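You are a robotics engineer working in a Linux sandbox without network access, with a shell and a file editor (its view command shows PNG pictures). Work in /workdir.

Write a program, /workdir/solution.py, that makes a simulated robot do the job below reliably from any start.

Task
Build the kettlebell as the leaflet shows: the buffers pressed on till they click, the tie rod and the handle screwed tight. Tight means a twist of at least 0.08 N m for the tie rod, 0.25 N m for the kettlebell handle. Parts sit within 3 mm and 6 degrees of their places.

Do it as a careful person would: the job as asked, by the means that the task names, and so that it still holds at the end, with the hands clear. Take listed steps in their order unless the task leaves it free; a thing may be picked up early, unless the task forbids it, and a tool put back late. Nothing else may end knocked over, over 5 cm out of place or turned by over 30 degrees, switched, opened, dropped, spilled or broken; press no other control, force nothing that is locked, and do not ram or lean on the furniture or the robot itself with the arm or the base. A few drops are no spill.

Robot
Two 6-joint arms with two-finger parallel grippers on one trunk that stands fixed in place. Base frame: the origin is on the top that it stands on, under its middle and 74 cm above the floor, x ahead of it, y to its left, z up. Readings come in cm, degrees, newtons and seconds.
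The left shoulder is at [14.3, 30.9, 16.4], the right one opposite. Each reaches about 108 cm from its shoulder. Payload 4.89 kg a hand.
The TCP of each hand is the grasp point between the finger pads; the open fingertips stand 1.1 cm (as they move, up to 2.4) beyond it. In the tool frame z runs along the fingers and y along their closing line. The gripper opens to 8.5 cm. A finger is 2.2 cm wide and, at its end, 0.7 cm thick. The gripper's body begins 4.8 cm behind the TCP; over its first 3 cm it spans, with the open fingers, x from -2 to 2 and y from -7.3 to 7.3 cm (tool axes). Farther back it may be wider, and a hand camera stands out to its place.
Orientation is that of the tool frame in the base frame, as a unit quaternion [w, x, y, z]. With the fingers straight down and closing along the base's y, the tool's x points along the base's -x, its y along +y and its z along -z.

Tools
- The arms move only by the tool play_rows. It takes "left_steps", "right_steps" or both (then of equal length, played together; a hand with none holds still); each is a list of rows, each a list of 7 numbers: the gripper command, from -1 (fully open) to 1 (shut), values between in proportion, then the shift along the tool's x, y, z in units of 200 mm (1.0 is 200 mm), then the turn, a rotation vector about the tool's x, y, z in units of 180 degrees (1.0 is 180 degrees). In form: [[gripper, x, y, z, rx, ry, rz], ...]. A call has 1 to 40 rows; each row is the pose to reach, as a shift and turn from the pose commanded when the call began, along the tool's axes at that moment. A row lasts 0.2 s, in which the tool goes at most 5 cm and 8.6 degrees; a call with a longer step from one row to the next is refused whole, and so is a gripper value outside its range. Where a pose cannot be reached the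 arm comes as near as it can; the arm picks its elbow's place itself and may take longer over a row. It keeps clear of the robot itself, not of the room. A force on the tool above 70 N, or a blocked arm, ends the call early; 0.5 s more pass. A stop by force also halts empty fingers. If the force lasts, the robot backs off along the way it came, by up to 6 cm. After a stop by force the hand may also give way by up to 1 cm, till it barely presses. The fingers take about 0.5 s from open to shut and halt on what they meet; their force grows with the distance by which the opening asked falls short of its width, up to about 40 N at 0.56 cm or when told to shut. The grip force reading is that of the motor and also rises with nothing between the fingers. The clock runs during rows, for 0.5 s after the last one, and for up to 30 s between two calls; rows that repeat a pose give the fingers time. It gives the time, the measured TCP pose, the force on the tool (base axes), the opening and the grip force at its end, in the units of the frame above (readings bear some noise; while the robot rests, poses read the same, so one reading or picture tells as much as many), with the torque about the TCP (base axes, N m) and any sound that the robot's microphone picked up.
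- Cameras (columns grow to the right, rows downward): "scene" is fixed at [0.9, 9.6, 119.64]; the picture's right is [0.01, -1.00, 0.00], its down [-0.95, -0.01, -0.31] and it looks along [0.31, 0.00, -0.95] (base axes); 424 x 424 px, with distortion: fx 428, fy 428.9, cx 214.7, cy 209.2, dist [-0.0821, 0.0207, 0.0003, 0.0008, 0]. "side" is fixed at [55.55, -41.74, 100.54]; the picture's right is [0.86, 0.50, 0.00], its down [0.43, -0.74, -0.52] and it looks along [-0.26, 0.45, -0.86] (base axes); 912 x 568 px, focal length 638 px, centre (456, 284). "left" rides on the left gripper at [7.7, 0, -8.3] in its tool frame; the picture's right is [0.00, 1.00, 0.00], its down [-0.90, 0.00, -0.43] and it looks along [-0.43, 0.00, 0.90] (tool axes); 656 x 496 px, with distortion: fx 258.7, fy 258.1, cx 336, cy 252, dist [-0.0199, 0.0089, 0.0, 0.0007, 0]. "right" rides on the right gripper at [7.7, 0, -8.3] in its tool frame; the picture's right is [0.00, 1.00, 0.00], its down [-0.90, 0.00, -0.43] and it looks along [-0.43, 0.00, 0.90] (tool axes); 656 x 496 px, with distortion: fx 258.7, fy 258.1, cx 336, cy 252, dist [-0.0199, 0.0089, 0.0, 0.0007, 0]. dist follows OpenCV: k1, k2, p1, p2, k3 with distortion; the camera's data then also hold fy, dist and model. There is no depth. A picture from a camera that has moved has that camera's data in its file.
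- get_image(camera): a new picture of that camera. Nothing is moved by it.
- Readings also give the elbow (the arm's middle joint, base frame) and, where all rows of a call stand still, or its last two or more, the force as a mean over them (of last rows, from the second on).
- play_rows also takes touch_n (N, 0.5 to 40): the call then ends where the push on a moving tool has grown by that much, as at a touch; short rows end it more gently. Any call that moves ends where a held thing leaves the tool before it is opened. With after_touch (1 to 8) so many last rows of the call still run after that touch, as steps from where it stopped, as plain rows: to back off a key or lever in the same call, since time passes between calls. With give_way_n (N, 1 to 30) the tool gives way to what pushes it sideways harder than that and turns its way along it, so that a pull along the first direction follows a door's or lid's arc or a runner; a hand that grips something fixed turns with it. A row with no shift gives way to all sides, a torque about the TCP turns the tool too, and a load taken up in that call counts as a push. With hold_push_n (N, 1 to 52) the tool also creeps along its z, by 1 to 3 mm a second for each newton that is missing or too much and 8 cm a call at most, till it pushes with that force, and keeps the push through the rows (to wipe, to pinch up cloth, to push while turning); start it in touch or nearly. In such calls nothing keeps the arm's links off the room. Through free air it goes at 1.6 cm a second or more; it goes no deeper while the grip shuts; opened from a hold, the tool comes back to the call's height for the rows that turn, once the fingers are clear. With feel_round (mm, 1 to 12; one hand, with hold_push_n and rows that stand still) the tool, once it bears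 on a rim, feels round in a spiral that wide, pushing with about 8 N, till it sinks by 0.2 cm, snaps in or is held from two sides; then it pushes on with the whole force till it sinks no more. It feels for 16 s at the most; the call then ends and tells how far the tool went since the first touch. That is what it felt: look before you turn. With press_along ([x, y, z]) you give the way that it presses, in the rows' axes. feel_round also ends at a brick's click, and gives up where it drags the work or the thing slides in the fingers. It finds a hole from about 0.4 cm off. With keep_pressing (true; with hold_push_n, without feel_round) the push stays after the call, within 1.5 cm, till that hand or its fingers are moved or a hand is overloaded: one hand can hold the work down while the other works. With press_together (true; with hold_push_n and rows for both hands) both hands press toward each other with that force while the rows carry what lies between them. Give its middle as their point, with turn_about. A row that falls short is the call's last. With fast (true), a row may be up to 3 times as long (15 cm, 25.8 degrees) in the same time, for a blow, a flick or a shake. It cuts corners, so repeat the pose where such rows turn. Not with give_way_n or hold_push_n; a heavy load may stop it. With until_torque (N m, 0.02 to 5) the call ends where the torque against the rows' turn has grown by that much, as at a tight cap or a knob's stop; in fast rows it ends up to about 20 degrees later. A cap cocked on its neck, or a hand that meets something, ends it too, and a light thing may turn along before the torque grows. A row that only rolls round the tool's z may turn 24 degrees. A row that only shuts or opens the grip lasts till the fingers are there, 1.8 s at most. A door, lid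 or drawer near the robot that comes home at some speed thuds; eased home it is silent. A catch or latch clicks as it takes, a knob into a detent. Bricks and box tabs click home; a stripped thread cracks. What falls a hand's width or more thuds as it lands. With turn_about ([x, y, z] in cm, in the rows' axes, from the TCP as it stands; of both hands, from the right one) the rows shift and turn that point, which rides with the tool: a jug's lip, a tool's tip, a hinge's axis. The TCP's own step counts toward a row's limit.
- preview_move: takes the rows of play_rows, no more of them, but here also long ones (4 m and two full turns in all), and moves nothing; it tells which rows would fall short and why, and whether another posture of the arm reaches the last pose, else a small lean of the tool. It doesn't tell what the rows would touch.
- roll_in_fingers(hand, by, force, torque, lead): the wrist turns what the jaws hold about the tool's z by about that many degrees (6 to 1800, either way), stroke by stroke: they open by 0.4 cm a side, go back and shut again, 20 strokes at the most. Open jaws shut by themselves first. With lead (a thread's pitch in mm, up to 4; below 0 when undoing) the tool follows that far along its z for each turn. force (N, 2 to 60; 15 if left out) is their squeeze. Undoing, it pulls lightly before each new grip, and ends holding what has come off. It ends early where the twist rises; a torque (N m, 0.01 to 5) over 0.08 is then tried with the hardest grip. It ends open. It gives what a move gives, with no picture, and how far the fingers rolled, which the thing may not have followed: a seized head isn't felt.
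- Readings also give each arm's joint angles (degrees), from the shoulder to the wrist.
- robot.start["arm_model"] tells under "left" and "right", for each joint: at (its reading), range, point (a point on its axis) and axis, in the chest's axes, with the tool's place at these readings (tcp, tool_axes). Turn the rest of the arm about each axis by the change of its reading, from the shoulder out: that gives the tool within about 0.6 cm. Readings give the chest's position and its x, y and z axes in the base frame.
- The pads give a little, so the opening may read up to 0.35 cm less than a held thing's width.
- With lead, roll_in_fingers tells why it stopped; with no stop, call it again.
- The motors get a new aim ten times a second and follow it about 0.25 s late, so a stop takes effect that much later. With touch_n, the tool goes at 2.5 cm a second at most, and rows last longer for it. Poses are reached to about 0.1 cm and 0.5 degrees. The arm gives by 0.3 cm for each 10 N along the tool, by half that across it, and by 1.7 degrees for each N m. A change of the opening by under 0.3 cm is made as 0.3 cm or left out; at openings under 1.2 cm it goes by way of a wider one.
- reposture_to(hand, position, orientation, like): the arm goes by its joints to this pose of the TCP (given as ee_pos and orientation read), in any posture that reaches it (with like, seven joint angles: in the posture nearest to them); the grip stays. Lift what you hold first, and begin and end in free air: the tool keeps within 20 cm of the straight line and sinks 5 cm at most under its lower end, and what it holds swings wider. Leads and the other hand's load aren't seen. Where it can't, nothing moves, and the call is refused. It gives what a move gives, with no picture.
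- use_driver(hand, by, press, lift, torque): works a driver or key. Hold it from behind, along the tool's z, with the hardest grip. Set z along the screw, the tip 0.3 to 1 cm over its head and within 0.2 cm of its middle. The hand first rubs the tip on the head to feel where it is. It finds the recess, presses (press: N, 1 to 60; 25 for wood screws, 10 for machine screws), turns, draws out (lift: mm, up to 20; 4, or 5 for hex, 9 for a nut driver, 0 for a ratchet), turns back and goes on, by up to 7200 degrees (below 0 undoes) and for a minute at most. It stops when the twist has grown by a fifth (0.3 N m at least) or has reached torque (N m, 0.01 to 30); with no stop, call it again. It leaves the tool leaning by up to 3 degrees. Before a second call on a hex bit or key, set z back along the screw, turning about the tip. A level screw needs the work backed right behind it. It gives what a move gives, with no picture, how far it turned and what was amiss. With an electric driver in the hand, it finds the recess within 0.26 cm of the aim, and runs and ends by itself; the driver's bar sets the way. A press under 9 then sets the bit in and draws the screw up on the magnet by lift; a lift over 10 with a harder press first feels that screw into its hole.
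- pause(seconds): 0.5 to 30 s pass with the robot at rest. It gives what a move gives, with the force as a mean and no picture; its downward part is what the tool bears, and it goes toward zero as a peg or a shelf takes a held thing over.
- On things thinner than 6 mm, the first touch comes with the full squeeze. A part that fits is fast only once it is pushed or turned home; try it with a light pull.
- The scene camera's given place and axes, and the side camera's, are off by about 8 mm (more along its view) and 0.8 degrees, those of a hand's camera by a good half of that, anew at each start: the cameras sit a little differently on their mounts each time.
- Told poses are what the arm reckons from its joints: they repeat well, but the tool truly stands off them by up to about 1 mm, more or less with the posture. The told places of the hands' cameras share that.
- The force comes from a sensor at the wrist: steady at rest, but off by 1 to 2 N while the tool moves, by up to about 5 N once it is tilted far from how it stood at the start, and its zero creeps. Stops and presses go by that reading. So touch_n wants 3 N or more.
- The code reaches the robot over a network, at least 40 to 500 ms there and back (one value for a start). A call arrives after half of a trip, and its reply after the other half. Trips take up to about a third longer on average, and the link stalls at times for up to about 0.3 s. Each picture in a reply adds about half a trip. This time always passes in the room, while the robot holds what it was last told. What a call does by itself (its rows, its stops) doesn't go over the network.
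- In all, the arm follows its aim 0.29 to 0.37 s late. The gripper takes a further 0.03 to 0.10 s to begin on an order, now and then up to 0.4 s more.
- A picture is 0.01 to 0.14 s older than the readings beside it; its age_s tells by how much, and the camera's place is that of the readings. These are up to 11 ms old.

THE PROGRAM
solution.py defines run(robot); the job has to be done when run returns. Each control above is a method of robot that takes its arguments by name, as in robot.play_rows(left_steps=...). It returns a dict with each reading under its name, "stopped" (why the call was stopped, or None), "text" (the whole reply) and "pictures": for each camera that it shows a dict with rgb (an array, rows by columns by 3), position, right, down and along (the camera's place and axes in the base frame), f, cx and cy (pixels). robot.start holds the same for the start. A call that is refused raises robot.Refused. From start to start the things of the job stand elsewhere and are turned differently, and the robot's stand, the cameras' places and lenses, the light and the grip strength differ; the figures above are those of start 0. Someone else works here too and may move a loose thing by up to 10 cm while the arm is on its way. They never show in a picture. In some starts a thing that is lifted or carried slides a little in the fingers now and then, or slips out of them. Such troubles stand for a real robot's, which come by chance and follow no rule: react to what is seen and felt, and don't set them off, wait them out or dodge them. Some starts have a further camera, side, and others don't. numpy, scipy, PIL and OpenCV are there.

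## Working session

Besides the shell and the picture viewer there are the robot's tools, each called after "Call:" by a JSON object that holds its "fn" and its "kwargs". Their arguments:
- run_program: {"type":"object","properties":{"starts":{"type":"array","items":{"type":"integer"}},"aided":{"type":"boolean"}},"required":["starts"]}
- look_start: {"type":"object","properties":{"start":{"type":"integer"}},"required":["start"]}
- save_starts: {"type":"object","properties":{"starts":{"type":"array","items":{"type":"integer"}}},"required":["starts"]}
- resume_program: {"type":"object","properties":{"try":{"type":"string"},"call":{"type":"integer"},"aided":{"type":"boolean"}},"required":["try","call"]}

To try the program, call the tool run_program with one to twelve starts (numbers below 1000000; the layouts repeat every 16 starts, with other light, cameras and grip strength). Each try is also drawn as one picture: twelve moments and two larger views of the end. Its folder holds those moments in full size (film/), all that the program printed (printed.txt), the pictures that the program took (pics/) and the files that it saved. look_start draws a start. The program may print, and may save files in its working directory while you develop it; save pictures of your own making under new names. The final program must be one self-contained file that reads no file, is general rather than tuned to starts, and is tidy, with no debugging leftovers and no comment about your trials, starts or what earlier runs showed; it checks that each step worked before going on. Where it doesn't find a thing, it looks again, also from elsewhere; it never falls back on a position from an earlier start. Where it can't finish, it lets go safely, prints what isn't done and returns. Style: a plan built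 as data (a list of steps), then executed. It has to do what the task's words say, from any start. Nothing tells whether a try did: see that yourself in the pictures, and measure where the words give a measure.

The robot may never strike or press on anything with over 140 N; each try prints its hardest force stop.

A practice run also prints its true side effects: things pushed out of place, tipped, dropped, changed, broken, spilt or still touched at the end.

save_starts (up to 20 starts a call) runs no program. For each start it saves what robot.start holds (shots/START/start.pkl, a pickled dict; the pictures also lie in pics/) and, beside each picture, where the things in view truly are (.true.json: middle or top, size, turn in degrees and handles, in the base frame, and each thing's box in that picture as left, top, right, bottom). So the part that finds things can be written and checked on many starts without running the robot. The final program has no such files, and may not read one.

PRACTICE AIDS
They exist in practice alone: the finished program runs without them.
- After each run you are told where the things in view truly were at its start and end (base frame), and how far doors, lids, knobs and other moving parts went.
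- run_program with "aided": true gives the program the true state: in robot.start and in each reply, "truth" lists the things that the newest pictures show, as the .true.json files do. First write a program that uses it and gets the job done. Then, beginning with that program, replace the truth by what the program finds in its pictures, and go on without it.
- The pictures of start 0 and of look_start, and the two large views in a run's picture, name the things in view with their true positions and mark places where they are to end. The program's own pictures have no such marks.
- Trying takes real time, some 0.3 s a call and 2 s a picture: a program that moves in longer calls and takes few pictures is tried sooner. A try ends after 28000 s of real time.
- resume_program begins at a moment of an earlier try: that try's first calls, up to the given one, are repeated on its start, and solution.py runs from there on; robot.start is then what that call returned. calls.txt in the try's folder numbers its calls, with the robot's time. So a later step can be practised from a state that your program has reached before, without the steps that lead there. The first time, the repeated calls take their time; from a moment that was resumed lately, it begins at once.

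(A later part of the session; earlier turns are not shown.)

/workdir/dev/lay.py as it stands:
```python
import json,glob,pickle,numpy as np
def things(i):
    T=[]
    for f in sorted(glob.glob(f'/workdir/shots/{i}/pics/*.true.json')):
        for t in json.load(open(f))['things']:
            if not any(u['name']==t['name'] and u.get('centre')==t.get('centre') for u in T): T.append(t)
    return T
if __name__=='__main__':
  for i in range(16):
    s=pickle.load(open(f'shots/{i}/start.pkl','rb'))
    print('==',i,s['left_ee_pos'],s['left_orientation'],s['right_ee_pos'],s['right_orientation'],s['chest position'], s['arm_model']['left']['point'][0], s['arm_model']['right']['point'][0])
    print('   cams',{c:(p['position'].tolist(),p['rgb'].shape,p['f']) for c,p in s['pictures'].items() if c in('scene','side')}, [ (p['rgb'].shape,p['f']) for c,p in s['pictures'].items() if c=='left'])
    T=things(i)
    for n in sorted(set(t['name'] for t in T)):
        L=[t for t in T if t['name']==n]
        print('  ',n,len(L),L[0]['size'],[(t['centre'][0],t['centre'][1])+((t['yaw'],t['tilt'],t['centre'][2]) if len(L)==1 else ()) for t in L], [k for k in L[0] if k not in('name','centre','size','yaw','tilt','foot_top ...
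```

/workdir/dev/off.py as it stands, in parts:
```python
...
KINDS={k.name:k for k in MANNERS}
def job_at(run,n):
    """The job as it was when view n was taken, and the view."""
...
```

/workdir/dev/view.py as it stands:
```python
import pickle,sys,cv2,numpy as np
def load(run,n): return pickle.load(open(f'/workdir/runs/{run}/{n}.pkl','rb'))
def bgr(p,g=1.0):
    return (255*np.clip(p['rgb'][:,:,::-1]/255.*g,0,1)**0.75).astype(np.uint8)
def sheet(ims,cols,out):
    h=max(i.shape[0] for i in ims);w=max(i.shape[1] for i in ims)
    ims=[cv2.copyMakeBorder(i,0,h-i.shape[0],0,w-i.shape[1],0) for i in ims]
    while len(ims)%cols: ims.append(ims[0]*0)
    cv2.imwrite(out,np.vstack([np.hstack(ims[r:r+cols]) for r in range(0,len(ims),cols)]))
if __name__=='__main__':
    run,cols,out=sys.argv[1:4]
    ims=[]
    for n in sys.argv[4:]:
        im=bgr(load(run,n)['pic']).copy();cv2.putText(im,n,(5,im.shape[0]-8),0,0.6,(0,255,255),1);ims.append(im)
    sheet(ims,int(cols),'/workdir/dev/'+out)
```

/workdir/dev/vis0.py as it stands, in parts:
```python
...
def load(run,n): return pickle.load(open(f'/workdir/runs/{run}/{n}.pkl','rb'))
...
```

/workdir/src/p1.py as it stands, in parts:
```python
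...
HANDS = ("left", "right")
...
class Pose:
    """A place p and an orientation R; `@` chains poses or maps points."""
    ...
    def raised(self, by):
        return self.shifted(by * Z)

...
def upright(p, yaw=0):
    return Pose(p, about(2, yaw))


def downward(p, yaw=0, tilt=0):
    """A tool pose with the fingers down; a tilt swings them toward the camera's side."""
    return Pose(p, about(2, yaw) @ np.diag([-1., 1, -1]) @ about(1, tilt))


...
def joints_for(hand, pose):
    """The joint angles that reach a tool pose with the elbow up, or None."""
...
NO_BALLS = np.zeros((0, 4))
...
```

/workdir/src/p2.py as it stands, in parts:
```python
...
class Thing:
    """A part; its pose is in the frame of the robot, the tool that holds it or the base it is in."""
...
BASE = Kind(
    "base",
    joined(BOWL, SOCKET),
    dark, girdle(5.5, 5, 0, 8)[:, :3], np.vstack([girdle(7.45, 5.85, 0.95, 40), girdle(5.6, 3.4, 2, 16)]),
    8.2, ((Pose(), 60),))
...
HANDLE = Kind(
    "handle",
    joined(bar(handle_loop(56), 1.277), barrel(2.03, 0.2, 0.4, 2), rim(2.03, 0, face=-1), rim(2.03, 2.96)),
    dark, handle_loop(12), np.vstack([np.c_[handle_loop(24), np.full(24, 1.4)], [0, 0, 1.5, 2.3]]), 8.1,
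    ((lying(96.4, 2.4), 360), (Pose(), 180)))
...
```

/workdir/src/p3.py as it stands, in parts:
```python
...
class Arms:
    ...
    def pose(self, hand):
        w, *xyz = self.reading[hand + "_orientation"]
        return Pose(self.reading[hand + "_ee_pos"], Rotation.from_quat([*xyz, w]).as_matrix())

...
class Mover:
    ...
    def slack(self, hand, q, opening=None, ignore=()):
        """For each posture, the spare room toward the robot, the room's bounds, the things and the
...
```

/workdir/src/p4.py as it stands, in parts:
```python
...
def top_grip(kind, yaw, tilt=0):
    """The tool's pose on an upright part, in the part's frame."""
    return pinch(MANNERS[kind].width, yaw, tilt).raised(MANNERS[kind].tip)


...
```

Call:
{"fn": "run_program", "kwargs": {"starts": [23,24,26,27,28,29,30,31]}}

```text
start 23: the program ran to its end; ended at 1572 s after 657 calls; force stops 0; side effects: none; picture: runs/025_start23/film.png
truly, at the start (base frame, cm): kettlebell base middle [27.6, -5.6, 3.3], turned -85.0 degrees; weight carrier middle [26.2, 19.1, 2.8], turned -170.0 degrees; steel weight middle [20.7, 30.6, 3.8], turned -20.0 degrees; steel weight middle [11.6, 27.7, 3.8], turned -93.0 degrees; steel weight middle [33.4, 7.0, 3.8], turned 179.0 degrees; steel weight middle [51.7, 21.9, 3.8], turned 155.0 degrees; steel weight middle [47.6, 36.8, 3.8], turned 75.0 degrees; steel weight middle [9.6, 7.7, 3.8], turned 160.0 degrees; top shell middle [35.4, -30.6, 5.0], turned -96.0 degrees; rubber buffer middle [15.4, 8.0, 0.6], turned -166.0 degrees; rubber buffer middle [41.2, -17.0, 0.6], turned -167.0 degrees; rubber buffer middle [8.6, 17.7, 0.6], turned -77.0 degrees; rubber buffer middle [41.2, -0.8, 0.6], turned -152.0 degrees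; rubber buffer middle [1.4, -12.9, 0.6], turned 147.0 degrees; rubber buffer middle [23.1, -35.8, 0.6], turned -66.0 degrees; tie rod middle [25.5, -18.5, 8.2], turned -90.0 degrees
truly, at the end (base frame, cm): kettlebell base middle [27.6, -5.6, 3.3], turned -85.0 degrees; weight carrier middle [27.6, -5.6, 5.2], turned 155.0 degrees; steel weight middle [27.2, -1.6, 6.2], turned -30.0 degrees; steel weight middle [28.1, -9.7, 6.2], turned -168.0 degrees; steel weight middle [31.0, -3.3, 6.2], turned 46.0 degrees; steel weight middle [24.3, -8.0, 6.2], turned 40.0 degrees; steel weight middle [52.7, 39.0, 1.7], turned 113.0 degrees; steel weight middle [23.9, -3.9, 6.2], turned 150.0 degrees; top shell middle [35.4, -30.6, 5.0], turned -96.0 degrees; rubber buffer middle [15.4, 8.0, 0.6], turned -166.0 degrees; rubber buffer middle [41.2, -17.0, 0.6], turned -167.0 degrees; rubber buffer middle [8.6, 17.7, 0.6], turned -77.0 degrees; rubber buffer middle [41.2, -0.8, 0.6], turned -152.0 degrees; rubber buffer middle [1.4, -12.9, 0.6], turned 147.0 degrees; rubber buffer middle [23.1, -35.8, 0.6], turned -66.0 degrees; tie rod middle [25.5, -18.5, 8.2], turned -90.0 degrees
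Trying again: the part slipped out of the fingers
Trying again: the part slipped out of the fingers
Trying again: the part slipped out of the fingers
Trying again: the weight is not where it was
Trying again: the weight is not where it was
Trying again: no weight is in sight
Trying again: no weight is in sight
Trying again: the weight is not where it was
CRASH at, (0.1, 0.1, 0, 0, 0, 0), (2, 1.5))[1] > 0.5:
       ~~~^^^^^^^^^^^^^^^^^^^^^^^^^^^^^^^^^^^^^^^^^^^^^^^^^^^^^^^^^^^^^^^^^^^^^^^
  File "solution.py", line 634, in fit
    x, counts = adjust(views, lambda view, x: view.trace(outline, nudged(pose, x)), spread, spans)
                ~~~~~~^^^^^^^^^^^^^^^^^^^^^^^^^^^^^^^^^^^^^^^^^^^^^^^^^^^^^^^^^^^^^^^^^^^^^^^^^^^^
  File "solution.py", line 1950, in adjust
    x, c = _adjust(views, trace, spread, spans)
           ~~~~~~~^^^^^^^^^^^^^^^^^^^^^^^^^^^^^
  File "solution.py", line 617, in adjust
    miss, slope = np.concatenate(misses), np.vstack(slopes)
                  ~~~~~~~~~~~~~~^^^^^^^^
ValueError: need at least one array to concatenate

calls 657 cpu 829

start 24: the program ran to its end; ended at 992 s after 448 calls; force stops 0; side effects: none; picture: runs/025_start24/film.png
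truly, at the start (base frame, cm): kettlebell base middle [33.8, 0.7, 3.3], turned 22.0 degrees; weight carrier middle [41.5, 19.9, 2.8], turned -91.0 degrees; steel weight middle [16.9, 9.6, 3.8], turned 31.0 degrees; steel weight middle [35.8, 36.6, 3.8], turned 43.0 degrees; steel weight middle [36.2, 30.2, 3.8], turned 125.0 degrees; steel weight middle [32.2, 42.9, 3.8], turned -132.0 degrees; steel weight middle [30.6, 20.7, 3.8], turned 125.0 degrees; steel weight middle [13.4, -1.8, 3.8], turned 164.0 degrees; top shell middle [40.4, -24.4, 5.0], turned -89.0 degrees; rubber buffer middle [16.7, 16.8, 0.6], turned -76.0 degrees; rubber buffer middle [25.1, -17.8, 0.6], turned 134.0 degrees; rubber buffer middle [28.0, -24.8, 0.6], turned -73.0 degrees; rubber buffer middle [7.8, -2.0, 0.6], turned 122.0 degrees; rubber buffer middle [27.8, 15.2, 0.6], turned 111.0 degrees; rubber buffer middle [9.9, -9.9, 0.6], turned -1.0 degrees; tie rod middle [30.5, -13.5, 8.2], turned -90.0 degrees
truly, at the end (base frame, cm): kettlebell base middle [33.8, 0.7, 3.3], turned 22.0 degrees; weight carrier middle [33.7, 0.8, 5.2], turned -97.0 degrees; steel weight middle [30.0, -0.8, 6.2], turned -34.0 degrees; steel weight middle [30.5, 3.2, 6.2], turned 8.0 degrees; steel weight middle [34.3, 4.8, 6.2], turned 14.0 degrees; steel weight middle [33.2, -3.3, 6.2], turned 147.0 degrees; steel weight middle [37.6, 2.3, 6.2], turned -165.0 degrees; steel weight middle [37.0, -1.7, 6.2], turned -143.0 degrees; top shell middle [33.8, 0.8, 10.9], turned -82.0 degrees; rubber buffer middle [30.5, 3.2, 9.9], turned -21.0 degrees; rubber buffer middle [33.2, -3.3, 9.9], turned 127.0 degrees; rubber buffer middle [34.3, 4.8, 9.9], turned -79.0 degrees; rubber buffer middle [37.0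, -1.7, 9.9], turned 9.0 degrees; rubber buffer middle [30.0, -0.8, 9.9], turned 51.0 degrees; tie rod middle [33.8, 0.7, 9.2], turned -93.0 degrees; kettlebell handle middle [33.8, 0.7, 21.7], turned -33.0 degrees
Stopped: the seat of the handle is out of reach. Not done: screw the handle tight; take the hands clear
calls 448 cpu 28

start 26: the program ran to its end; ended at 1159 s after 528 calls; force stops 0; side effects: none; picture: runs/025_start26/film.png
truly, at the start (base frame, cm): kettlebell base middle [28.6, -3.3, 3.3], turned 17.0 degrees; weight carrier middle [37.9, 15.5, 2.8], turned -83.0 degrees; steel weight middle [20.7, 34.2, 3.8], turned 56.0 degrees; steel weight middle [22.5, 11.9, 3.8], turned 92.0 degrees; steel weight middle [41.8, 25.7, 3.8], turned 90.0 degrees; steel weight middle [30.1, 39.9, 3.8], turned -140.0 degrees; steel weight middle [28.3, 29.9, 3.8], turned -32.0 degrees; steel weight middle [15.8, 24.0, 3.8], turned -19.0 degrees; top shell middle [36.3, -28.6, 5.0], turned -90.0 degrees; rubber buffer middle [41.7, -14.4, 0.6], turned -88.0 degrees; rubber buffer middle [11.8, 6.7, 0.6], turned -46.0 degrees; rubber buffer middle [17.4, -21.7, 0.6], turned -161.0 degrees; rubber buffer middle [9.2, -18.5, 0.6], turned 116.0 degrees; rubber buffer middle [20.5, -29.7, 0.6], turned -66.0 degrees; rubber buffer middle [27.1, -45.1, 0.6], turned 140.0 degrees; tie rod middle [25.5, -18.5, 8.2], turned -90.0 degrees
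truly, at the end (base frame, cm): kettlebell base middle [28.6, -3.3, 3.3], turned 17.0 degrees; weight carrier middle [28.6, -3.3, 5.2], turned -103.0 degrees; steel weight middle [31.5, -6.1, 6.2], turned 73.0 degrees; steel weight middle [29.5, 0.7, 6.2], turned 83.0 degrees; steel weight middle [32.5, -2.1, 6.2], turned -13.0 degrees; steel weight middle [27.6, -7.3, 6.2], turned -155.0 degrees; steel weight middle [24.7, -4.5, 6.2], turned -121.0 degrees; steel weight middle [25.6, -0.4, 6.2], turned 28.0 degrees; top shell middle [28.5, -3.3, 10.9], turned 18.0 degrees; rubber buffer middle [24.7, -4.5, 9.9], turned 2.0 degrees; rubber buffer middle [31.5, -6.1, 9.9], turned -74.0 degrees; rubber buffer middle [25.6, -0.4, 9.9], turned -67.0 degrees; rubber buffer middle [32.5, -2.1, 9.9], turned -150.0 degrees; rubber buffer middle [29.5, 0.7, 9.9], turned -20.0 degrees; rubber buffer middle [27.6, -7.3, 9.9], turned -27.0 degrees; tie rod middle [28.6, -3.3, 9.2], turned -115.0 degrees
Trying again: the fingers met something at the buffer
Trying again: the shell is not where it was
The kettlebell is built.
calls 528 cpu 33

start 27: the program ran to its end; ended at 1063 s after 489 calls; force stops 0; side effects: none; picture: runs/025_start27/film.png
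truly, at the start (base frame, cm): kettlebell base middle [34.4, 11.2, 3.3], turned 175.0 degrees; weight carrier middle [28.5, 31.2, 2.8], turned -73.0 degrees; steel weight middle [16.3, 51.1, 3.8], turned -110.0 degrees; steel weight middle [35.3, 44.0, 3.8], turned 52.0 degrees; steel weight middle [32.7, 58.6, 3.8], turned -125.0 degrees; steel weight middle [32.0, 49.8, 3.8], turned -95.0 degrees; steel weight middle [51.4, 43.7, 3.8], turned 173.0 degrees; steel weight middle [23.0, -4.5, 3.8], turned 90.0 degrees; top shell middle [43.8, -32.4, 5.0], turned 112.0 degrees; rubber buffer middle [12.7, 10.9, 0.6], turned -158.0 degrees; rubber buffer middle [45.5, -10.4, 0.6], turned -176.0 degrees; rubber buffer middle [17.4, 29.5, 0.6], turned -152.0 degrees; rubber buffer middle [40.9, -7.8, 0.6], turned 11.0 degrees; rubber buffer middle [37.3, -0.7, 0.6], turned 72.0 degrees; rubber buffer middle [48.1, 5.0, 0.6], turned -30.0 degrees; tie rod middle [30.5, -3.5, 8.2], turned -90.0 degrees
truly, at the end (base frame, cm): kettlebell base middle [34.5, 11.3, 3.3], turned 174.0 degrees; weight carrier middle [34.5, 11.3, 5.2], turned -66.0 degrees; steel weight middle [38.5, 10.9, 6.2], turned 156.0 degrees; steel weight middle [32.8, 15.0, 6.2], turned -56.0 degrees; steel weight middle [30.4, 11.8, 6.2], turned 142.0 degrees; steel weight middle [32.1, 8.0, 6.2], turned -128.0 degrees; steel weight middle [36.8, 14.6, 6.2], turned 78.0 degrees; steel weight middle [36.1, 7.6, 6.2], turned 56.0 degrees; top shell middle [34.4, 11.2, 10.9], turned -114.0 degrees; rubber buffer middle [36.8, 14.6, 9.9], turned 166.0 degrees; rubber buffer middle [30.4, 11.8, 9.9], turned -77.0 degrees; rubber buffer middle [32.8, 15.0, 9.9], turned -140.0 degrees; rubber buffer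 middle [32.1, 8.0, 9.9], turned 111.0 degrees; rubber buffer middle [36.1, 7.6, 9.9], turned 21.0 degrees; rubber buffer middle [38.5, 10.9, 9.9], turned 40.0 degrees; tie rod middle [34.5, 11.3, 9.2], turned -70.0 degrees
The kettlebell is built.
calls 489 cpu 31

start 28: the program ran to its end; ended at 1109 s after 530 calls; force stops 0; side effects: none; picture: runs/025_start28/film.png
truly, at the start (base frame, cm): kettlebell base middle [41.0, -5.6, 3.3], turned -90.0 degrees; weight carrier middle [48.6, 31.1, 2.8], turned -175.0 degrees; steel weight middle [19.1, 36.2, 3.8], turned -160.0 degrees; steel weight middle [26.7, 44.4, 3.8], turned 172.0 degrees; steel weight middle [24.8, 18.4, 3.8], turned -21.0 degrees; steel weight middle [34.1, 33.0, 3.8], turned 57.0 degrees; steel weight middle [24.3, 11.0, 3.8], turned -54.0 degrees; steel weight middle [27.8, -1.4, 3.8], turned 108.0 degrees; top shell middle [41.5, -30.0, 5.0], turned -90.0 degrees; rubber buffer middle [25.1, -9.6, 0.6], turned 7.0 degrees; rubber buffer middle [25.0, -24.3, 0.6], turned -103.0 degrees; rubber buffer middle [25.7, 3.9, 0.6], turned -100.0 degrees; rubber buffer middle [31.1, 8.0, 0.6], turned 10.0 degrees; rubber buffer middle [40.7, -46.1, 0.6], turned -161.0 degrees; rubber buffer middle [17.6, -3.3, 0.6], turned -109.0 degrees; tie rod middle [30.5, -18.5, 8.2], turned -90.0 degrees
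truly, at the end (base frame, cm): kettlebell base middle [41.1, -5.5, 3.3], turned -90.0 degrees; weight carrier middle [41.1, -5.5, 5.2], turned 150.0 degrees; steel weight middle [44.6, -7.6, 6.2], turned -173.0 degrees; steel weight middle [41.1, -9.6, 6.2], turned 158.0 degrees; steel weight middle [37.6, -3.4, 6.2], turned 38.0 degrees; steel weight middle [37.6, -7.5, 6.2], turned -4.0 degrees; steel weight middle [41.1, -1.4, 6.2], turned -119.0 degrees; steel weight middle [44.6, -3.5, 6.2], turned 49.0 degrees; top shell middle [41.0, -5.5, 10.9], turned -90.0 degrees; rubber buffer middle [37.6, -7.5, 9.9], turned 66.0 degrees; rubber buffer middle [44.6, -7.6, 9.9], turned -140.0 degrees; rubber buffer middle [44.6, -3.5, 9.9], turned -54.0 degrees; rubber buffer middle [41.1, -9.6, 9.9], turned -41.0 degrees; rubber buffer middle [37.6, -3.4, 9.9], turned -96.0 degrees; tie rod middle [41.1, -5.5, 9.2], turned -82.0 degrees; kettlebell handle middle [41.1, -5.5, 21.5], turned 116.0 degrees
Trying again: the part slipped out of the fingers
The kettlebell is built.
calls 530 cpu 36

start 29: the program ran to its end; ended at 1262 s after 597 calls; force stops 0; side effects: none; picture: runs/025_start29/film.png
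truly, at the start (base frame, cm): kettlebell base middle [31.0, 3.6, 3.3], turned 89.0 degrees; weight carrier middle [40.0, 21.1, 2.8], turned 86.0 degrees; steel weight middle [42.9, 32.6, 3.8], turned 114.0 degrees; steel weight middle [52.5, 44.7, 3.8], turned -104.0 degrees; steel weight middle [35.4, 39.2, 3.8], turned -33.0 degrees; steel weight middle [28.0, 17.7, 3.8], turned -145.0 degrees; steel weight middle [25.9, 39.0, 3.8], turned 96.0 degrees; steel weight middle [16.3, 16.7, 3.8], turned 134.0 degrees; top shell middle [41.5, -25.0, 5.0], turned -90.0 degrees; rubber buffer middle [29.2, 31.5, 0.6], turned -7.0 degrees; rubber buffer middle [17.4, 6.6, 0.6], turned -90.0 degrees; rubber buffer middle [6.4, -16.3, 0.6], turned -156.0 degrees; rubber buffer middle [23.2, -8.2, 0.6], turned -101.0 degrees; rubber buffer middle [22.8, -15.0, 0.6], turned -25.0 degrees; rubber buffer middle [44.3, 1.7, 0.6], turned -155.0 degrees; tie rod middle [30.5, -13.5, 8.2], turned -90.0 degrees
truly, at the end (base frame, cm): kettlebell base middle [31.1, 3.6, 3.3], turned 89.0 degrees; weight carrier middle [31.1, 3.6, 5.2], turned 90.0 degrees; steel weight middle [31.1, 7.7, 6.2], turned -7.0 degrees; steel weight middle [31.1, -0.5, 6.2], turned 123.0 degrees; steel weight middle [27.6, 5.6, 6.2], turned -151.0 degrees; steel weight middle [34.6, 5.6, 6.2], turned -80.0 degrees; steel weight middle [34.6, 1.5, 6.2], turned -116.0 degrees; steel weight middle [27.5, 1.5, 6.2], turned 75.0 degrees; top shell middle [31.1, 3.6, 10.9], turned -32.0 degrees; rubber buffer middle [34.6, 1.5, 9.9], turned 64.0 degrees; rubber buffer middle [31.1, 7.7, 9.9], turned -47.0 degrees; rubber buffer middle [31.1, -0.5, 9.9], turned -121.0 degrees; rubber buffer middle [34.6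, 5.6, 9.9], turned -75.0 degrees; rubber buffer middle [27.5, 1.5, 9.9], turned -1.0 degrees; rubber buffer middle [27.6, 5.6, 9.9], turned 130.0 degrees; tie rod middle [31.1, 3.6, 9.2], turned -83.0 degrees
Trying again: the part slipped out of the fingers
Trying again: the fingers missed the buffer
The kettlebell is built.
calls 597 cpu 42

start 30: the program ran to its end; ended at 1042 s after 474 calls; force stops 0; side effects: none; picture: runs/025_start30/film.png
truly, at the start (base frame, cm): kettlebell base middle [37.3, -3.2, 3.3], turned 177.0 degrees; weight carrier middle [34.0, 16.7, 2.8], turned 12.0 degrees; steel weight middle [36.7, 42.9, 3.8], turned 151.0 degrees; steel weight middle [34.9, 33.4, 3.8], turned 157.0 degrees; steel weight middle [26.5, 31.5, 3.8], turned 10.0 degrees; steel weight middle [48.1, 22.5, 3.8], turned 171.0 degrees; steel weight middle [9.1, 9.8, 3.8], turned -2.0 degrees; steel weight middle [22.5, -18.3, 3.8], turned -130.0 degrees; top shell middle [41.5, -30.0, 5.0], turned -90.0 degrees; rubber buffer middle [17.7, 8.8, 0.6], turned -87.0 degrees; rubber buffer middle [36.7, -15.0, 0.6], turned 108.0 degrees; rubber buffer middle [15.2, 2.8, 0.6], turned -123.0 degrees; rubber buffer middle [27.9, -38.7, 0.6], turned -111.0 degrees; rubber buffer middle [13.3, -11.1, 0.6], turned 119.0 degrees; rubber buffer middle [34.6, -42.3, 0.6], turned -34.0 degrees; tie rod middle [30.5, -18.5, 8.2], turned -90.0 degrees
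truly, at the end (base frame, cm): kettlebell base middle [37.3, -3.2, 3.3], turned 177.0 degrees; weight carrier middle [37.2, -3.1, 5.2], turned -3.0 degrees; steel weight middle [35.0, -6.6, 6.2], turned 71.0 degrees; steel weight middle [26.0, 17.9, 3.8], turned -116.0 degrees; steel weight middle [35.4, 0.5, 6.2], turned 37.0 degrees; steel weight middle [41.4, -3.4, 6.2], turned 63.0 degrees; steel weight middle [33.2, -2.9, 6.2], turned -5.0 degrees; steel weight middle [39.5, 0.3, 6.2], turned -28.0 degrees; top shell middle [41.5, -30.0, 5.0], turned -90.0 degrees; rubber buffer middle [17.7, 8.8, 0.6], turned -87.0 degrees; rubber buffer middle [36.7, -15.0, 0.6], turned 108.0 degrees; rubber buffer middle [15.2, 2.8, 0.6], turned -123.0 degrees; rubber buffer middle [27.9, -38.7, 0.6], turned -111.0 degrees; rubber buffer middle [13.3, -11.1, 0.6], turned 119.0 degrees; rubber buffer middle [34.6, -42.3, 0.6], turned -34.0 degrees; tie rod middle [30.5, -18.5, 8.2], turned -90.0 degrees
Trying again: the part slipped out of the fingers
Trying again: the weight is not where it was
Trying again: the weight is not where it was
Trying again: the weight is not where it was
Trying again: the weight lies otherwise than was thought
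Trying again: the weight is out of reach
Trying again: the weight is not where it was
Trying again: the weight is out of reach
Trying again: the weight is not where it was
Trying again: the weight is not where it was
Trying again: the hand met something
Stopped: the hand met something. Not done: put weight 6 into the carrier; press buffer 1 on its weight; press buffer 2 on its weight; press buffer 3 on its weight; press buffer 4 on its weight; press buffer 5 on its weight; press buffer 6 on its weight; stand the tie rod in the carrier; screw the tie rod tight; put on the top shell; start the handle on the thread; screw the handle tight; take the hands clear
calls 474 cpu 374

start 31: the program ran to its end; ended at 1145 s after 542 calls; force stops 0; side effects: none; picture: runs/025_start31/film.png
truly, at the start (base frame, cm): kettlebell base middle [35.3, 10.7, 3.3], turned -90.0 degrees; weight carrier middle [40.2, 29.4, 2.8], turned -65.0 degrees; steel weight middle [37.2, 52.2, 3.8], turned -65.0 degrees; steel weight middle [15.4, 30.6, 3.8], turned 79.0 degrees; steel weight middle [29.4, 60.2, 3.8], turned -169.0 degrees; steel weight middle [44.1, 58.8, 3.8], turned 51.0 degrees; steel weight middle [48.7, 43.0, 3.8], turned -50.0 degrees; steel weight middle [28.6, 23.3, 3.8], turned 119.0 degrees; top shell middle [43.6, -24.4, 5.0], turned 122.0 degrees; rubber buffer middle [21.9, 40.1, 0.6], turned -145.0 degrees; rubber buffer middle [37.1, -5.6, 0.6], turned 81.0 degrees; rubber buffer middle [45.4, -2.3, 0.6], turned -164.0 degrees; rubber buffer middle [25.8, -1.3, 0.6], turned -145.0 degrees; rubber buffer middle [23.5, 5.0, 0.6], turned -17.0 degrees; rubber buffer middle [13.0, 8.7, 0.6], turned 37.0 degrees; tie rod middle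 [30.5, -3.5, 8.2], turned -90.0 degrees
truly, at the end (base frame, cm): kettlebell base middle [35.3, 10.7, 3.3], turned -91.0 degrees; weight carrier middle [35.3, 10.8, 5.2], turned -91.0 degrees; steel weight middle [31.8, 12.9, 6.2], turned 176.0 degrees; steel weight middle [38.7, 8.6, 6.2], turned 18.0 degrees; steel weight middle [31.7, 8.7, 6.2], turned 115.0 degrees; steel weight middle [35.2, 6.6, 6.2], turned 51.0 degrees; steel weight middle [35.4, 14.8, 6.2], turned -81.0 degrees; steel weight middle [38.9, 12.7, 6.2], turned 123.0 degrees; top shell middle [35.3, 10.7, 10.9], turned -149.0 degrees; rubber buffer middle [35.2, 6.6, 9.9], turned -85.0 degrees; rubber buffer middle [31.7, 8.7, 9.9], turned 170.0 degrees; rubber buffer middle [38.9, 12.7, 9.9], turned 136.0 degrees; rubber buffer middle [38.7, 8.6, 9.9], turned -44.0 degrees; rubber buffer middle [31.8, 12.9, 9.9], turned -17.0 degrees; rubber buffer middle [35.4, 14.8, 9.9], turned 35.0 degrees; tie rod middle [35.3, 10.7, 9.2], turned -86.0 degrees
Trying again: the fingers missed the carrier
The kettlebell is built.
calls 542 cpu 37
```

```bash
cd /workdir && python3 dev/dig.py 025_start24 025_start26 025_start27 025_start28 025_start29 025_start31; grep -n "===== tighten_handle" -A60 runs/025_start24/log.txt | cut -c1-200 | tail -45
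```

```text
## 025_start24
   press_buffer (0) #215 t375 L 2r {'hold_push_n': 8, 'feel_round': 4} [37.67  2.31 12.13] y-68.5 l0.4 w2.36
       left joints allow a turn about the tool's z of: [140.0, -200.0] | the left tool went since the first touch: [0.02, 0.03, -0.37]
   press_buffer (1) #238 t425 R 2r {'hold_push_n': 8, 'feel_round': 4} [34.43  4.88 12.1 ] y-6.9 l1.0 w2.32
       right joints allow a turn about the tool's z of: [120.0, -220.0] | the right tool went since the first touch: [0.04, 0.05, -0.39]
   press_buffer (2) #261 t475 R 2r {'hold_push_n': 8, 'feel_round': 4} [30.44  3.26 12.08] y51.8 l0.4 w2.32
       right joints allow a turn about the tool's z of: [180.0, -170.0] | the right tool went since the first touch: [-0.05, 0.02, -0.37]
   press_buffer (3) #284 t523 R 2r {'hold_push_n': 8, 'feel_round': 4} [30.01 -0.7  12.08] y113.5 l0.2 w2.39
       right joints allow a turn about the tool's z of: [240.0, -100.0] | the right tool went since the first touch: [-0.02, 0.07, 0.0]
   press_buffer (4) #307 t572 R 2r {'hold_push_n': 8, 'feel_round': 4} [33.24 -3.33 12.  ] y172.5 l0.3 w2.39
       right joints allow a turn about the tool's z of: [310.0, -40.0] | the right tool went since the first touch: [0.15, -0.05, -0.48]
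   press_buffer (5) #344 t652 R 2r {'hold_push_n': 8, 'feel_round': 4} [36.93 -1.48 12.1 ] y52.0 l0.8 w2.39
       right joints allow a turn about the tool's z of: [190.0, -160.0] | the right tool went since the first touch: [-0.18, 0.12, -0.44]
   heights 0.03 0.04 0.05 0.02 0.04 0.11 0.07 0.15 0.21 0.20 0.19 0.19 0.26 -0.17 0.08 | before click ? ? 22.1 25.1 ? ? | noway 2 | survey calls 54
## 025_start26
   press_buffer (0) #216 t399 L 2r {'hold_push_n': 8, 'feel_round': 4} [32.57 -2.2  12.08] y-73.4 l0.7 w2.32
       left joints allow a turn about the tool's z of: [140.0, -200.0] | the left tool went since the first touch: [-0.02, 0.01, -0.4]
   press_buffer (1) #240 t454 L 2r {'hold_push_n': 8, 'feel_round': 4} [29.8   0.6  12.11] y-11.9 l4.4 w2.37
       left joints allow a turn about the tool's z of: [200.0, -140.0] | the left tool went since the first touch: [0.07, -0.01, 0.02]
   press_buffer (4) ! Setback the fingers met something at the buffer | after #313
      > look_round [ 29.96 -42.     0.59]
   close_shell ! Setback the shell is not where it was | after #415
      > look_round [ 36.29 -28.55   5.  ]
   heights 0.03 0.08 -0.01 0.04 0.09 -0.05 0.05 0.15 0.23 0.15 0.05 0.40 0.08 -0.16 0.06 | before click ? ? 25.5 19. 14. 18.7 | noway 4 | survey calls 55
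## 025_start27
   press_buffer (0) #231 t406 R 2r {'hold_push_n': 8, 'feel_round': 4} [36.9  14.63 12.04] y-34.6 l0.9 w2.35
       right joints allow a turn about the tool's z of: [90.0, -250.0] | the right tool went since the first touch: [0.13, -0.05, -0.41]
   press_buffer (2) #278 t492 R 2r {'hold_push_n': 8, 'feel_round': 4} [30.28 11.76 12.16] y85.1 l0.4 w2.35
       right joints allow a turn about the tool's z of: [200.0, -140.0] | the right tool went since the first touch: [0.04, 0.04, -0.37]
   press_buffer (3) #300 t540 R 2r {'hold_push_n': 8, 'feel_round': 4} [32.06  7.93 12.05] y146.4 l0.2 w2.35
       right joints allow a turn about the tool's z of: [270.0, -70.0] | the right tool went since the first touch: [0.03, 0.02, 0.0]
   insert_rod #367 t658 L 2r {'hold_push_n': 9, 'feel_round': 4} [34.35 11.14 15.17] y55.3 l0.8 w1.44 row 2 (left hand): it sank and bears again, or is h
       left joints allow a turn about the tool's z of: [260.0, -90.0] | the left tool went since the first touch: [-0.04, 0.0, -4.8] | stopped in row 2 (left hand): it sank and bears again, or is held from two sides; the commanded pose is now the measured one
   heights -0.03 -0.01 0.07 -0.04 0.01 0.05 -0.06 0.11 0.36 0.11 0.12 0.21 0.05 -0.35 0.05 | before click ? 18.3 ? ? 18.9 ? | noway 6 | survey calls 56
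## 025_start28
   insert_weight (4) #166 t284 L 6r  [27.22 41.82 16.55] y-75.1 l14.9 w0.0 row 5 (left hand): LEFT
   insert_weight (4) ! Setback the part slipped out of the fingers | after #166
      > look_round [27.22 41.82 16.55]
   press_buffer (0) #264 t473 R 2r {'hold_push_n': 8, 'feel_round': 4} [44.56 -3.43 12.07] y120.9 l0.1 w2.4
       right joints allow a turn about the tool's z of: [260.0, -80.0] | the right tool went since the first touch: [0.02, 0.05, 0.01]
   press_buffer (5) #377 t658 L 2r {'hold_push_n': 8, 'feel_round': 4} [44.69 -7.46 12.07] y59.5 l0.6 w2.36
       left joints allow a turn about the tool's z of: [270.0, -70.0] | the left tool went since the first touch: [0.06, 0.05, -0.43]
   heights 0.06 -0.00 -0.01 0.04 0.01 0.07 -0.01 0.15 0.41 0.15 0.18 0.18 0.13 -0.21 0.06 | before click ? 14.3 17.4 ? 17.3 22.7 | noway 1 | survey calls 56
## 025_start29
   insert_weight (4) #165 t275 R 11r  [33.15 26.49 22.5 ] y-0.6 l0.3 w0.0 row 4 (right hand): the held thing left the tool; the comma ['heard: thud']
   insert_weight (4) ! Setback the part slipped out of the fingers | after #165
      > look_round [33.15 26.49 22.5 ]
   press_buffer (0) #263 t461 L 2r {'hold_push_n': 8, 'feel_round': 4} [34.55  5.53 12.09] y117.6 l0.2 w2.3
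       left joints allow a turn about the tool's z of: [320.0, -20.0] | the left tool went since the first touch: [-0.06, -0.01, -0.03]
   press_buffer (1) #286 t511 R 2r {'hold_push_n': 8, 'feel_round': 4} [31.21  7.82 12.03] y-2.5 l0.2 w2.41
       right joints allow a turn about the tool's z of: [120.0, -220.0] | the right tool went since the first touch: [0.02, 0.01, -0.39]
   press_buffer (2) #310 t562 L 2r {'hold_push_n': 8, 'feel_round': 4} [27.58  5.75 12.05] y59.1 l0.2 w2.38
       left joints allow a turn about the tool's z of: [270.0, -70.0] | the left tool went since the first touch: [0.0, -0.05, 0.0]
   press_buffer (3) ! Setback the fingers missed the buffer | after #325
      > look_round [ 22.81 -14.94   0.59]
   press_buffer (3) #352 t640 R 2r {'hold_push_n': 8, 'feel_round': 4} [27.44  1.62 12.02] y-60.4 l0.5 w2.38
       right joints allow a turn about the tool's z of: [60.0, -280.0] | the right tool went since the first touch: [-0.01, -0.04, 0.0]
   press_buffer (5) #437 t790 R 2r {'hold_push_n': 8, 'feel_round': 4} [34.59  1.49 12.1 ] y-119.7 l0.6 w2.41
       right joints allow a turn about the tool's z of: [10.0, -330.0] | the right tool went since the first touch: [0.01, 0.02, -0.01]
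   insert_rod #471 t850 L 2r {'hold_push_n': 9, 'feel_round': 4} [31.02  3.57 15.24] y58.9 l0.5 w1.48 row 2 (left hand): it sank and bears again, or is h
       left joints allow a turn about the tool's z of: [270.0, -70.0] | the left tool went since the first touch: [-0.06, -0.05, -4.75] | stopped in row 2 (left hand): it sank and bears again, or is held from two sides; the commanded pose is now the measured one
   heights 0.04 -0.00 0.02 0.08 -0.07 -0.05 -0.02 0.13 0.12 0.15 0.15 0.22 0.12 -0.28 0.05 | before click ? ? ? 25.1 ? 24.4 | noway 0 | survey calls 54
## 025_start31
   insert_carrier ! Setback the fingers missed the carrier | after #66
      > look_round [40.32 29.41  2.5 ]
   insert_carrier #92 t167 L 2r {'hold_push_n': 10, 'feel_round': 4} [35.41 10.85  8.04] y76.6 l1.1 w2.59 row 2 (left hand): it sank and bears again, or is h
       left joints allow a turn about the tool's z of: [280.0, -70.0] | the left tool went since the first touch: [0.0, 0.07, -1.95] | stopped in row 2 (left hand): it sank and bears again, or is held from two sides; the commanded pose is now the measured one
   press_buffer (0) #254 t451 R 2r {'hold_push_n': 8, 'feel_round': 4} [38.92 12.86 12.1 ] y-61.7 l0.2 w2.33
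       right joints allow a turn about the tool's z of: [60.0, -280.0] | the right tool went since the first touch: [-0.1, 0.0, 0.0]
   press_buffer (2) #299 t529 R 2r {'hold_push_n': 8, 'feel_round': 4} [31.9  13.03 12.05] y59.2 l0.5 w2.33
       right joints allow a turn about the tool's z of: [180.0, -160.0] | the right tool went since the first touch: [0.04, 0.1, -0.39]
   press_buffer (5) #400 t709 L 2r {'hold_push_n': 8, 'feel_round': 4} [38.93  8.7  12.17] y60.5 l0.1 w2.37
       left joints allow a turn about the tool's z of: [260.0, -80.0] | the left tool went since the first touch: [-0.03, 0.03, -0.38]
   heights -0.06 0.05 0.02 0.14 0.05 -0.05 0.02 0.13 0.12 0.14 0.39 0.13 0.16 -0.15 0.06 | before click 22.3 16.1 ? 21.2 16.7 ? | noway 5 | survey calls 56
956:===== tighten_handle () call 430
957-#431 t947 R 7r  [ 30.27 -28.62  33.8 ] y-101.0 l0.1 w4.98 F[-0.6  0.6 -0.6] T[-0.05 -0.06 -0.01]  
958-#432 t950 L 12r  [33.74  0.85 33.45] y-117.5 l0.1 w5.02 F[-0.6  0.6  1. ] T[-0.11 -0.05  0.  ]  
959-#433 t953 L 12r  [33.72  0.85 33.52] y-33.2 l0.1 w5.02 F[0.3 0.2 0.6] T[-0.04  0.09 -0.01]  
960-#435 t957 L 5r {'touch_n': 8} [33.74  0.83 26.59] y-33.2 l0.1 w5.02 F[0.2 0.2 1.3] T[-0.04  0.05  0.02]  
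961-#436 t958 L 2r  [33.74  0.84 26.62] y-33.2 l0.1 w2.55 F[0.2 1.  2. ] T[-0.11  0.05  0.02]  
962-#437 t965 L 30r {'until_torque': 0.25} [33.85  0.79 26.55] y146.8 l0.1 w2.55 F[ 2.2 -2.2  0.9] T[-0.06 -0.26  0.02]  
963-#438 t967 L 2r  [33.84  0.79 26.54] y146.8 l0.1 w5.02 F[0.2 0.2 1.3] T[-0.06  0.06  0.01]  
964-#439 t968 L 4r  [33.8   0.87 33.5 ] y146.8 l0.1 w5.02 F[ 0.  -0.1 -0.2] T[ 0.    0.04 -0.01]  
965-#440 t972 L 12r  [33.8   0.88 33.51] y-117.6 l0.1 w5.02 F[0.5 0.  0.6] T[-0.01  0.09 -0.01]  
966-#441 t975 L 12r  [33.82  0.86 33.6 ] y-33.2 l0.1 w5.02 F[0.2 0.3 0.4] T[-0.05  0.06  0.01]  
967-#443 t979 L 5r {'touch_n': 8} [33.76  0.85 26.62] y-33.2 l0.1 w5.02 F[0.7 0.6 1.5] T[-0.1   0.13  0.02]  
968-#444 t980 L 2r  [33.75  0.84 26.65] y-33.2 l0.1 w2.55 F[ 0.1 -0.1  1. ] T[0.01 0.07 0.02]  
969-#445 t987 L 30r {'until_torque': 0.25} [33.82  0.8  26.6 ] y146.6 l0.2 w2.55 F[4.2 0.2 1.1] T[-0.15  0.09  0.04]  
970-#446 t988 L 2r  [33.83  0.8  26.6 ] y146.6 l0.2 w5.02 F[0.1 0.1 1.1] T[-0.03  0.05  0.01]  
971-#447 t990 L 4r  [33.76  0.82 33.55] y146.6 l0.2 w5.02 F[0.2 0.5 0. ] T[-0.09  0.05 -0.02]  
972-===== g () call 447
973-> withdraw 
974-  NoWay left <[33.76  0.82 45.55] yaw -33.4 lean 179.8> there is no free way
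975-  NoWay left <[33.76  0.82 39.55] yaw -33.4 lean 179.8> there is no free way
976-  #448 t992 R 4r  [ 30.32 -28.64  45.83] y-101.0 l0.1 w4.98 F[-0.4  0.  -0.7] T[ 0.02 -0.04 -0.02]  
```

```bash
cd /workdir && awk '/===== insert_weight \(5/{f=1} f' runs/025_start23/log.txt | grep -v -E "^\s*#[0-9]+ t[0-9]+ [LR] [0-9]+r  " | cut -c1-190 | head -120
```

```text
===== insert_weight (5,) call 348
> bring weight [ 2.05 -3.55  2.4 ] [300, 480] f
  > take left weight<[49.41 37.51  1.69] yaw 113.4 lean 90.0> rank 105 False
    > refind left weight<[49.41 37.51  1.69] yaw 113.4 lean 90.0>
      #352 LOOK v79 left
      settle [-0.01  0.02  0.  ] 0.23
      ! Setback the weight is not where it was
    ! Setback the weight is not where it was
  ! Setback the weight is not where it was
> recover [52.57 38.87  1.69]
  > look_round [52.57 38.87  1.69]
    > looks_at [52.57 38.87  1.69]
      #354 LOOK v80 left
      #356 LOOK v81 left
      #358 LOOK v82 left
      = [v80, v81, v82]  (0.2s)
    > scan [v80, v81, v82] [38.57 24.87] [66.57 52.87]
      search weight [50.6 38.8]0.27 [49.4 37.5]0.57 [64.7 53.7]0.31 [65.1 45.6]0.27 [58.2 53.2]0.25 [64.9 28.8]0.27
      adjust x[0.04 0.   0.   0.   0.   0.  ] sup 0.27 n[41 13]
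      adjust x[-0.02  0.    0.    0.    0.    0.  ] sup 0.48 n[21 14]
      =  missing [] (4.7s)
    > scan [v80, v81, v82] [26.57 12.87] [78.57 64.87]
      =  missing [] (0.0s)
    =   (5.0s)
  =   (5.0s)
> bring weight [ 2.05 -3.55  2.4 ] [300, 480] f
  > take left weight<[49.43 37.52  1.69] yaw 114.3 lean 90.0> rank 105 False
    > refind left weight<[49.43 37.52  1.69] yaw 114.3 lean 90.0>
      #362 LOOK v83 left
      settle [-0.01  0.01  0.  ] 0.22
      ! Setback the weight is not where it was
    ! Setback the weight is not where it was
  ! Setback the weight is not where it was
> recover [52.56 38.94  1.69]
  > look_round [52.56 38.94  1.69]
    > looks_at [52.56 38.94  1.69]
      #364 LOOK v84 left
      #366 LOOK v85 left
      #368 LOOK v86 left
      = [v84, v85, v86]  (0.2s)
    > scan [v84, v85, v86] [38.56 24.94] [66.56 52.94]
      search weight [50.6 38.5]0.33 [49.4 37.6]0.62 [59.  53.1]0.25 [64.8 45.3]0.27 [64.9 29.6]0.25
      =  missing [weight] (4.4s)
    > scan [v84, v85, v86] [26.56 12.94] [78.56 64.94]
      search weight [66.6 56.8]0.23 [47.7 14.9]0.23 [50.6 38.5]0.33 [49.4 37.6]0.62 [64.1 16.1]0.22 [31.3 53. ]0.20
      =  missing [weight] (10.1s)
    > looks_at [27.6  -5.68  0.  ]
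      #370 LOOK v87 right
      #372 LOOK v88 right
      #375 LOOK v89 left
      = [v87, v88, v89]  (0.3s)
    > scan_aloft [v87, v88, v89] [ 17.6  -15.68] [37.6   4.32]
      adjust x[-0.04  0.07  0.    0.    0.    0.  ] sup 0.19 n[105  22]
      aloft weight [30.5 -4.3  8.5]l1:0.33 [24.  -4.3  7.8]l7:0.36 [27.5 -8.7  8.6]l3:0.36 [24.  -3.9 11. ]l4:0.34
      aloft weight [26.2 -8.6  5.9]l32:0.46 [23.3 -2.1  5.7]l30:0.59 [28.1 -1.6  5.8]l15:0.64 [28.2 -8.2  5.6]l25:0.47
      =  missing [weight] (45.4s)
    > survey 
      #379 LOOK v90 right
      #381 LOOK v91 right
      #383 LOOK v92 right
      #385 LOOK v93 right
      #387 LOOK v94 right
      #390 LOOK v95 right
      #393 LOOK v96 right
      #397 LOOK v97 left
      #399 LOOK v98 left
      #403 LOOK v99 left
      #406 LOOK v100 left
      #408 LOOK v101 left
      search base [27.6 -5.6]0.68
      > scan [v90, v91, v92, v93, v94, v95]
        search shell [ 35.4 -30.5]0.77
        search handle [ 35.8 -53.9]0.60 [ 4.4 44.6]0.29 [ 2.8 42. ]0.30
        search tie rod [ 25.5 -18.5]0.57 [25.5 -8.4]0.32 [28. -6.]0.32 [27.5 -2.8]0.30 [30.  -2.9]0.23
        search buffer [15.4  8. ]0.85 [ 8.6 17.6]0.85 [ 41.1 -17. ]0.66 [ 23.1 -35.8]0.75 [  1.4 -12.9]0.61 [41.1 -0.7]0.66
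        adjust x[-0.01  0.02  0.    0.    0.    0.  ] sup 0.01 n[159   1]
        adjust x[0. 0. 0. 0. 0. 0.] sup 0.00 n[0 0]
        adjust x[ 0. -0.  0.  0.  0.  0.] sup 0.00 n[126   0]
        adjust x[0. 0. 0. 0. 0. 0.] sup 0.00 n[0 0]
        adjust x[0.   0.01 0.   0.   0.   0.  ] sup 0.00 n[102   0]
        adjust x[0. 0. 0. 0. 0. 0.] sup 0.00 n[0 0]
        adjust x[-0.    0.02  0.    0.    0.    0.  ] sup 0.06 n[149   9]
        adjust x[0. 0. 0. 0. 0. 0.] sup 0.00 n[0 0]
        adjust x[-0.04  0.01  0.    0.    0.    0.  ] sup 0.03 n[154   5]
        adjust x[0. 0. 0. 0. 0. 0.] sup 0.00 n[0 0]
        adjust x[0. 0. 0. 0. 0. 0.] sup 0.00 n[73  0]
        adjust x[0. 0. 0. 0. 0. 0.] sup 0.00 n[0 0]
        search weight [-1.6 -3.1]0.32 [-1.   3.1]0.36 [31.2 -7.3]0.40 [50.1 38.2]0.25 [ 49.1 -15.2]0.28
        =  missing [weight] (6.2s)
      > scan [v90, v91, v92, v93, v94, v95]
        search weight [49.3 37.5]0.48 [ 38.5 -50.5]0.31
        =  missing [weight] (63.1s)
      > looks_at [ 34 -14]
        #411 LOOK v102 right
        #413 LOOK v103 right
        #415 LOOK v104 right
        = [v102, v103, v104]  (0.3s)
      > scan [v102, v103, v104] [ 18 -30] [50  2]
        search weight [ 27.8 -16.5]0.32 [ 45.5 -24.6]0.24
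        =  missing [weight] (3.5s)
      > looks_at [16 36]
        NoWay right <[15.   34.27 28.  ] yaw 60.0 lean 180.0> the other arm cannot make way
        NoWay right <[14.12 35.32 28.  ] yaw 20.0 lean 180.0> the other arm cannot make way
        NoWay right <[14.47 34.71 28.  ] yaw 40.0 lean 180.0> the other arm cannot make way
        NoWay right <[16.35 34.03 28.  ] yaw 100.0 lean 180.0> the other arm cannot make way
        NoWay right <[23.52 38.74 28.  ] yaw 20.0 lean 180.0> the other arm cannot make way
        #417 LOOK v105 left
        NoWay right <[17.88 35.32 28.  ] yaw 160.0 lean 180.0> the other arm cannot make way
        NoWay right <[17.53 34.71 28.  ] yaw 140.0 lean 180.0> the other arm cannot make way
        NoWay right <[18. 36. 28.] yaw 180.0 lean 180.0> the other arm cannot make way
        NoWay right <[17.88 36.68 28.  ] yaw -160.0 lean 180.0> the other arm cannot make way
        NoWay right <[17.53 37.29 28.  ] yaw -140.0 lean 180.0> the other arm cannot make way
        NoWay right <[ 9.87 30.86 28.  ] yaw -140.0 lean 180.0> the other arm cannot make way
        NoWay right <[ 8.48 33.26 28.  ] yaw -160.0 lean 180.0> the other arm cannot make way
        NoWay right <[ 8. 36. 28.] yaw 180.0 lean 180.0> the other arm cannot make way
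        NoWay right <[ 3.74 25.72 28.  ] yaw -140.0 lean 180.0> the other arm cannot make way
        NoWay right <[ 0.96 30.53 28.  ] yaw -160.0 lean 180.0> the other arm cannot make way
        NoWay right <[ 0. 36. 28.] yaw 180.0 lean 180.0> the other arm cannot make way
        #419 LOOK v106 left
        = [v105, v106]  (0.5s)
```

```bash
cd /workdir/dev && cat > w3.py <<'E'
from off import *
run='025_start24'
fs=sorted(glob.glob(f'/workdir/runs/{run}/v*.pkl'),key=lambda f:int(f.split('/v')[-1][:-4]))
job,v=job_at(run,int(fs[-1].split('/v')[-1][:-4]))
s,_=pickle.load(open(f'/workdir/runs/{run}/state447.pkl','rb'))
job.held={};job.mover.load={h:NO_BALLS for h in HANDS}
job.built=[Thing(KINDS[k],Pose(*p)) for k,p in s['built']]
for yaw in (146.6,146.8,147,-33.2):
  P=downward((33.76,.82,33.55),yaw);q=joints_for('left',P);print(yaw,q)
  if q is not None: print(job.mover.slack('left',q[None]))
print(job.base.p,job.built[-1].pose.yaw+job.base.yaw)
grip=top_grip(HANDLE,0).raised(.3)
for y in (-33.4,146.6):
    seat=upright(job.base.p+15.75*Z,y)
    for p in [seat.raised(7),*(seat@upright(0*Z,-a) for a in (0,90,177))]:
        q=joints_for('left',p@grip);print(y,q,None if q is None else job.mover.slack('left',q[None],5,[BASE]))
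E
python3 w3.py; grep -n "447\|446" ../runs/025_start24/calls.txt | cut -c1-300 | tail -3
```

```text
146.6 None
146.8 None
147 None
-33.2 [40.362 -1.837 93.487 91.649 90.     7.162]
[[12.918 28.101 28.316 10.879 57.053  2.418 21.129]]
[33.781  0.847  0.   ] -33.354492159424765
-33.4 [40.322 -1.855 93.4   91.545 90.     6.922] [[ 12.915  27.696  28.302  10.872  57.067  27.667 630.219]]
-33.4 [ 40.322  -0.74  102.629 101.889  90.      6.922] [[ 13.236  24.126  28.302  11.407  57.067  21.232 490.219]]
-33.4 [ 40.322  -0.74  102.629 101.889  90.    -83.078] [[ 13.236  23.612  28.914  11.407  55.929  21.805 490.219]]
-33.4 None None
146.6 None None
146.6 None None
146.6 [ 40.322  -0.74  102.629 101.889  90.     96.922] [[ 13.236  23.612  29.44   11.407  54.607  21.805 490.219]]
146.6 [ 40.322  -0.74  102.629 101.889  90.      9.922] [[ 13.236  24.216  28.217  11.407  57.27   21.218 490.219]]
252:252 447.9 s play_rows
446:446 988.5 s play_rows
447:447 990.1 s play_rows
```

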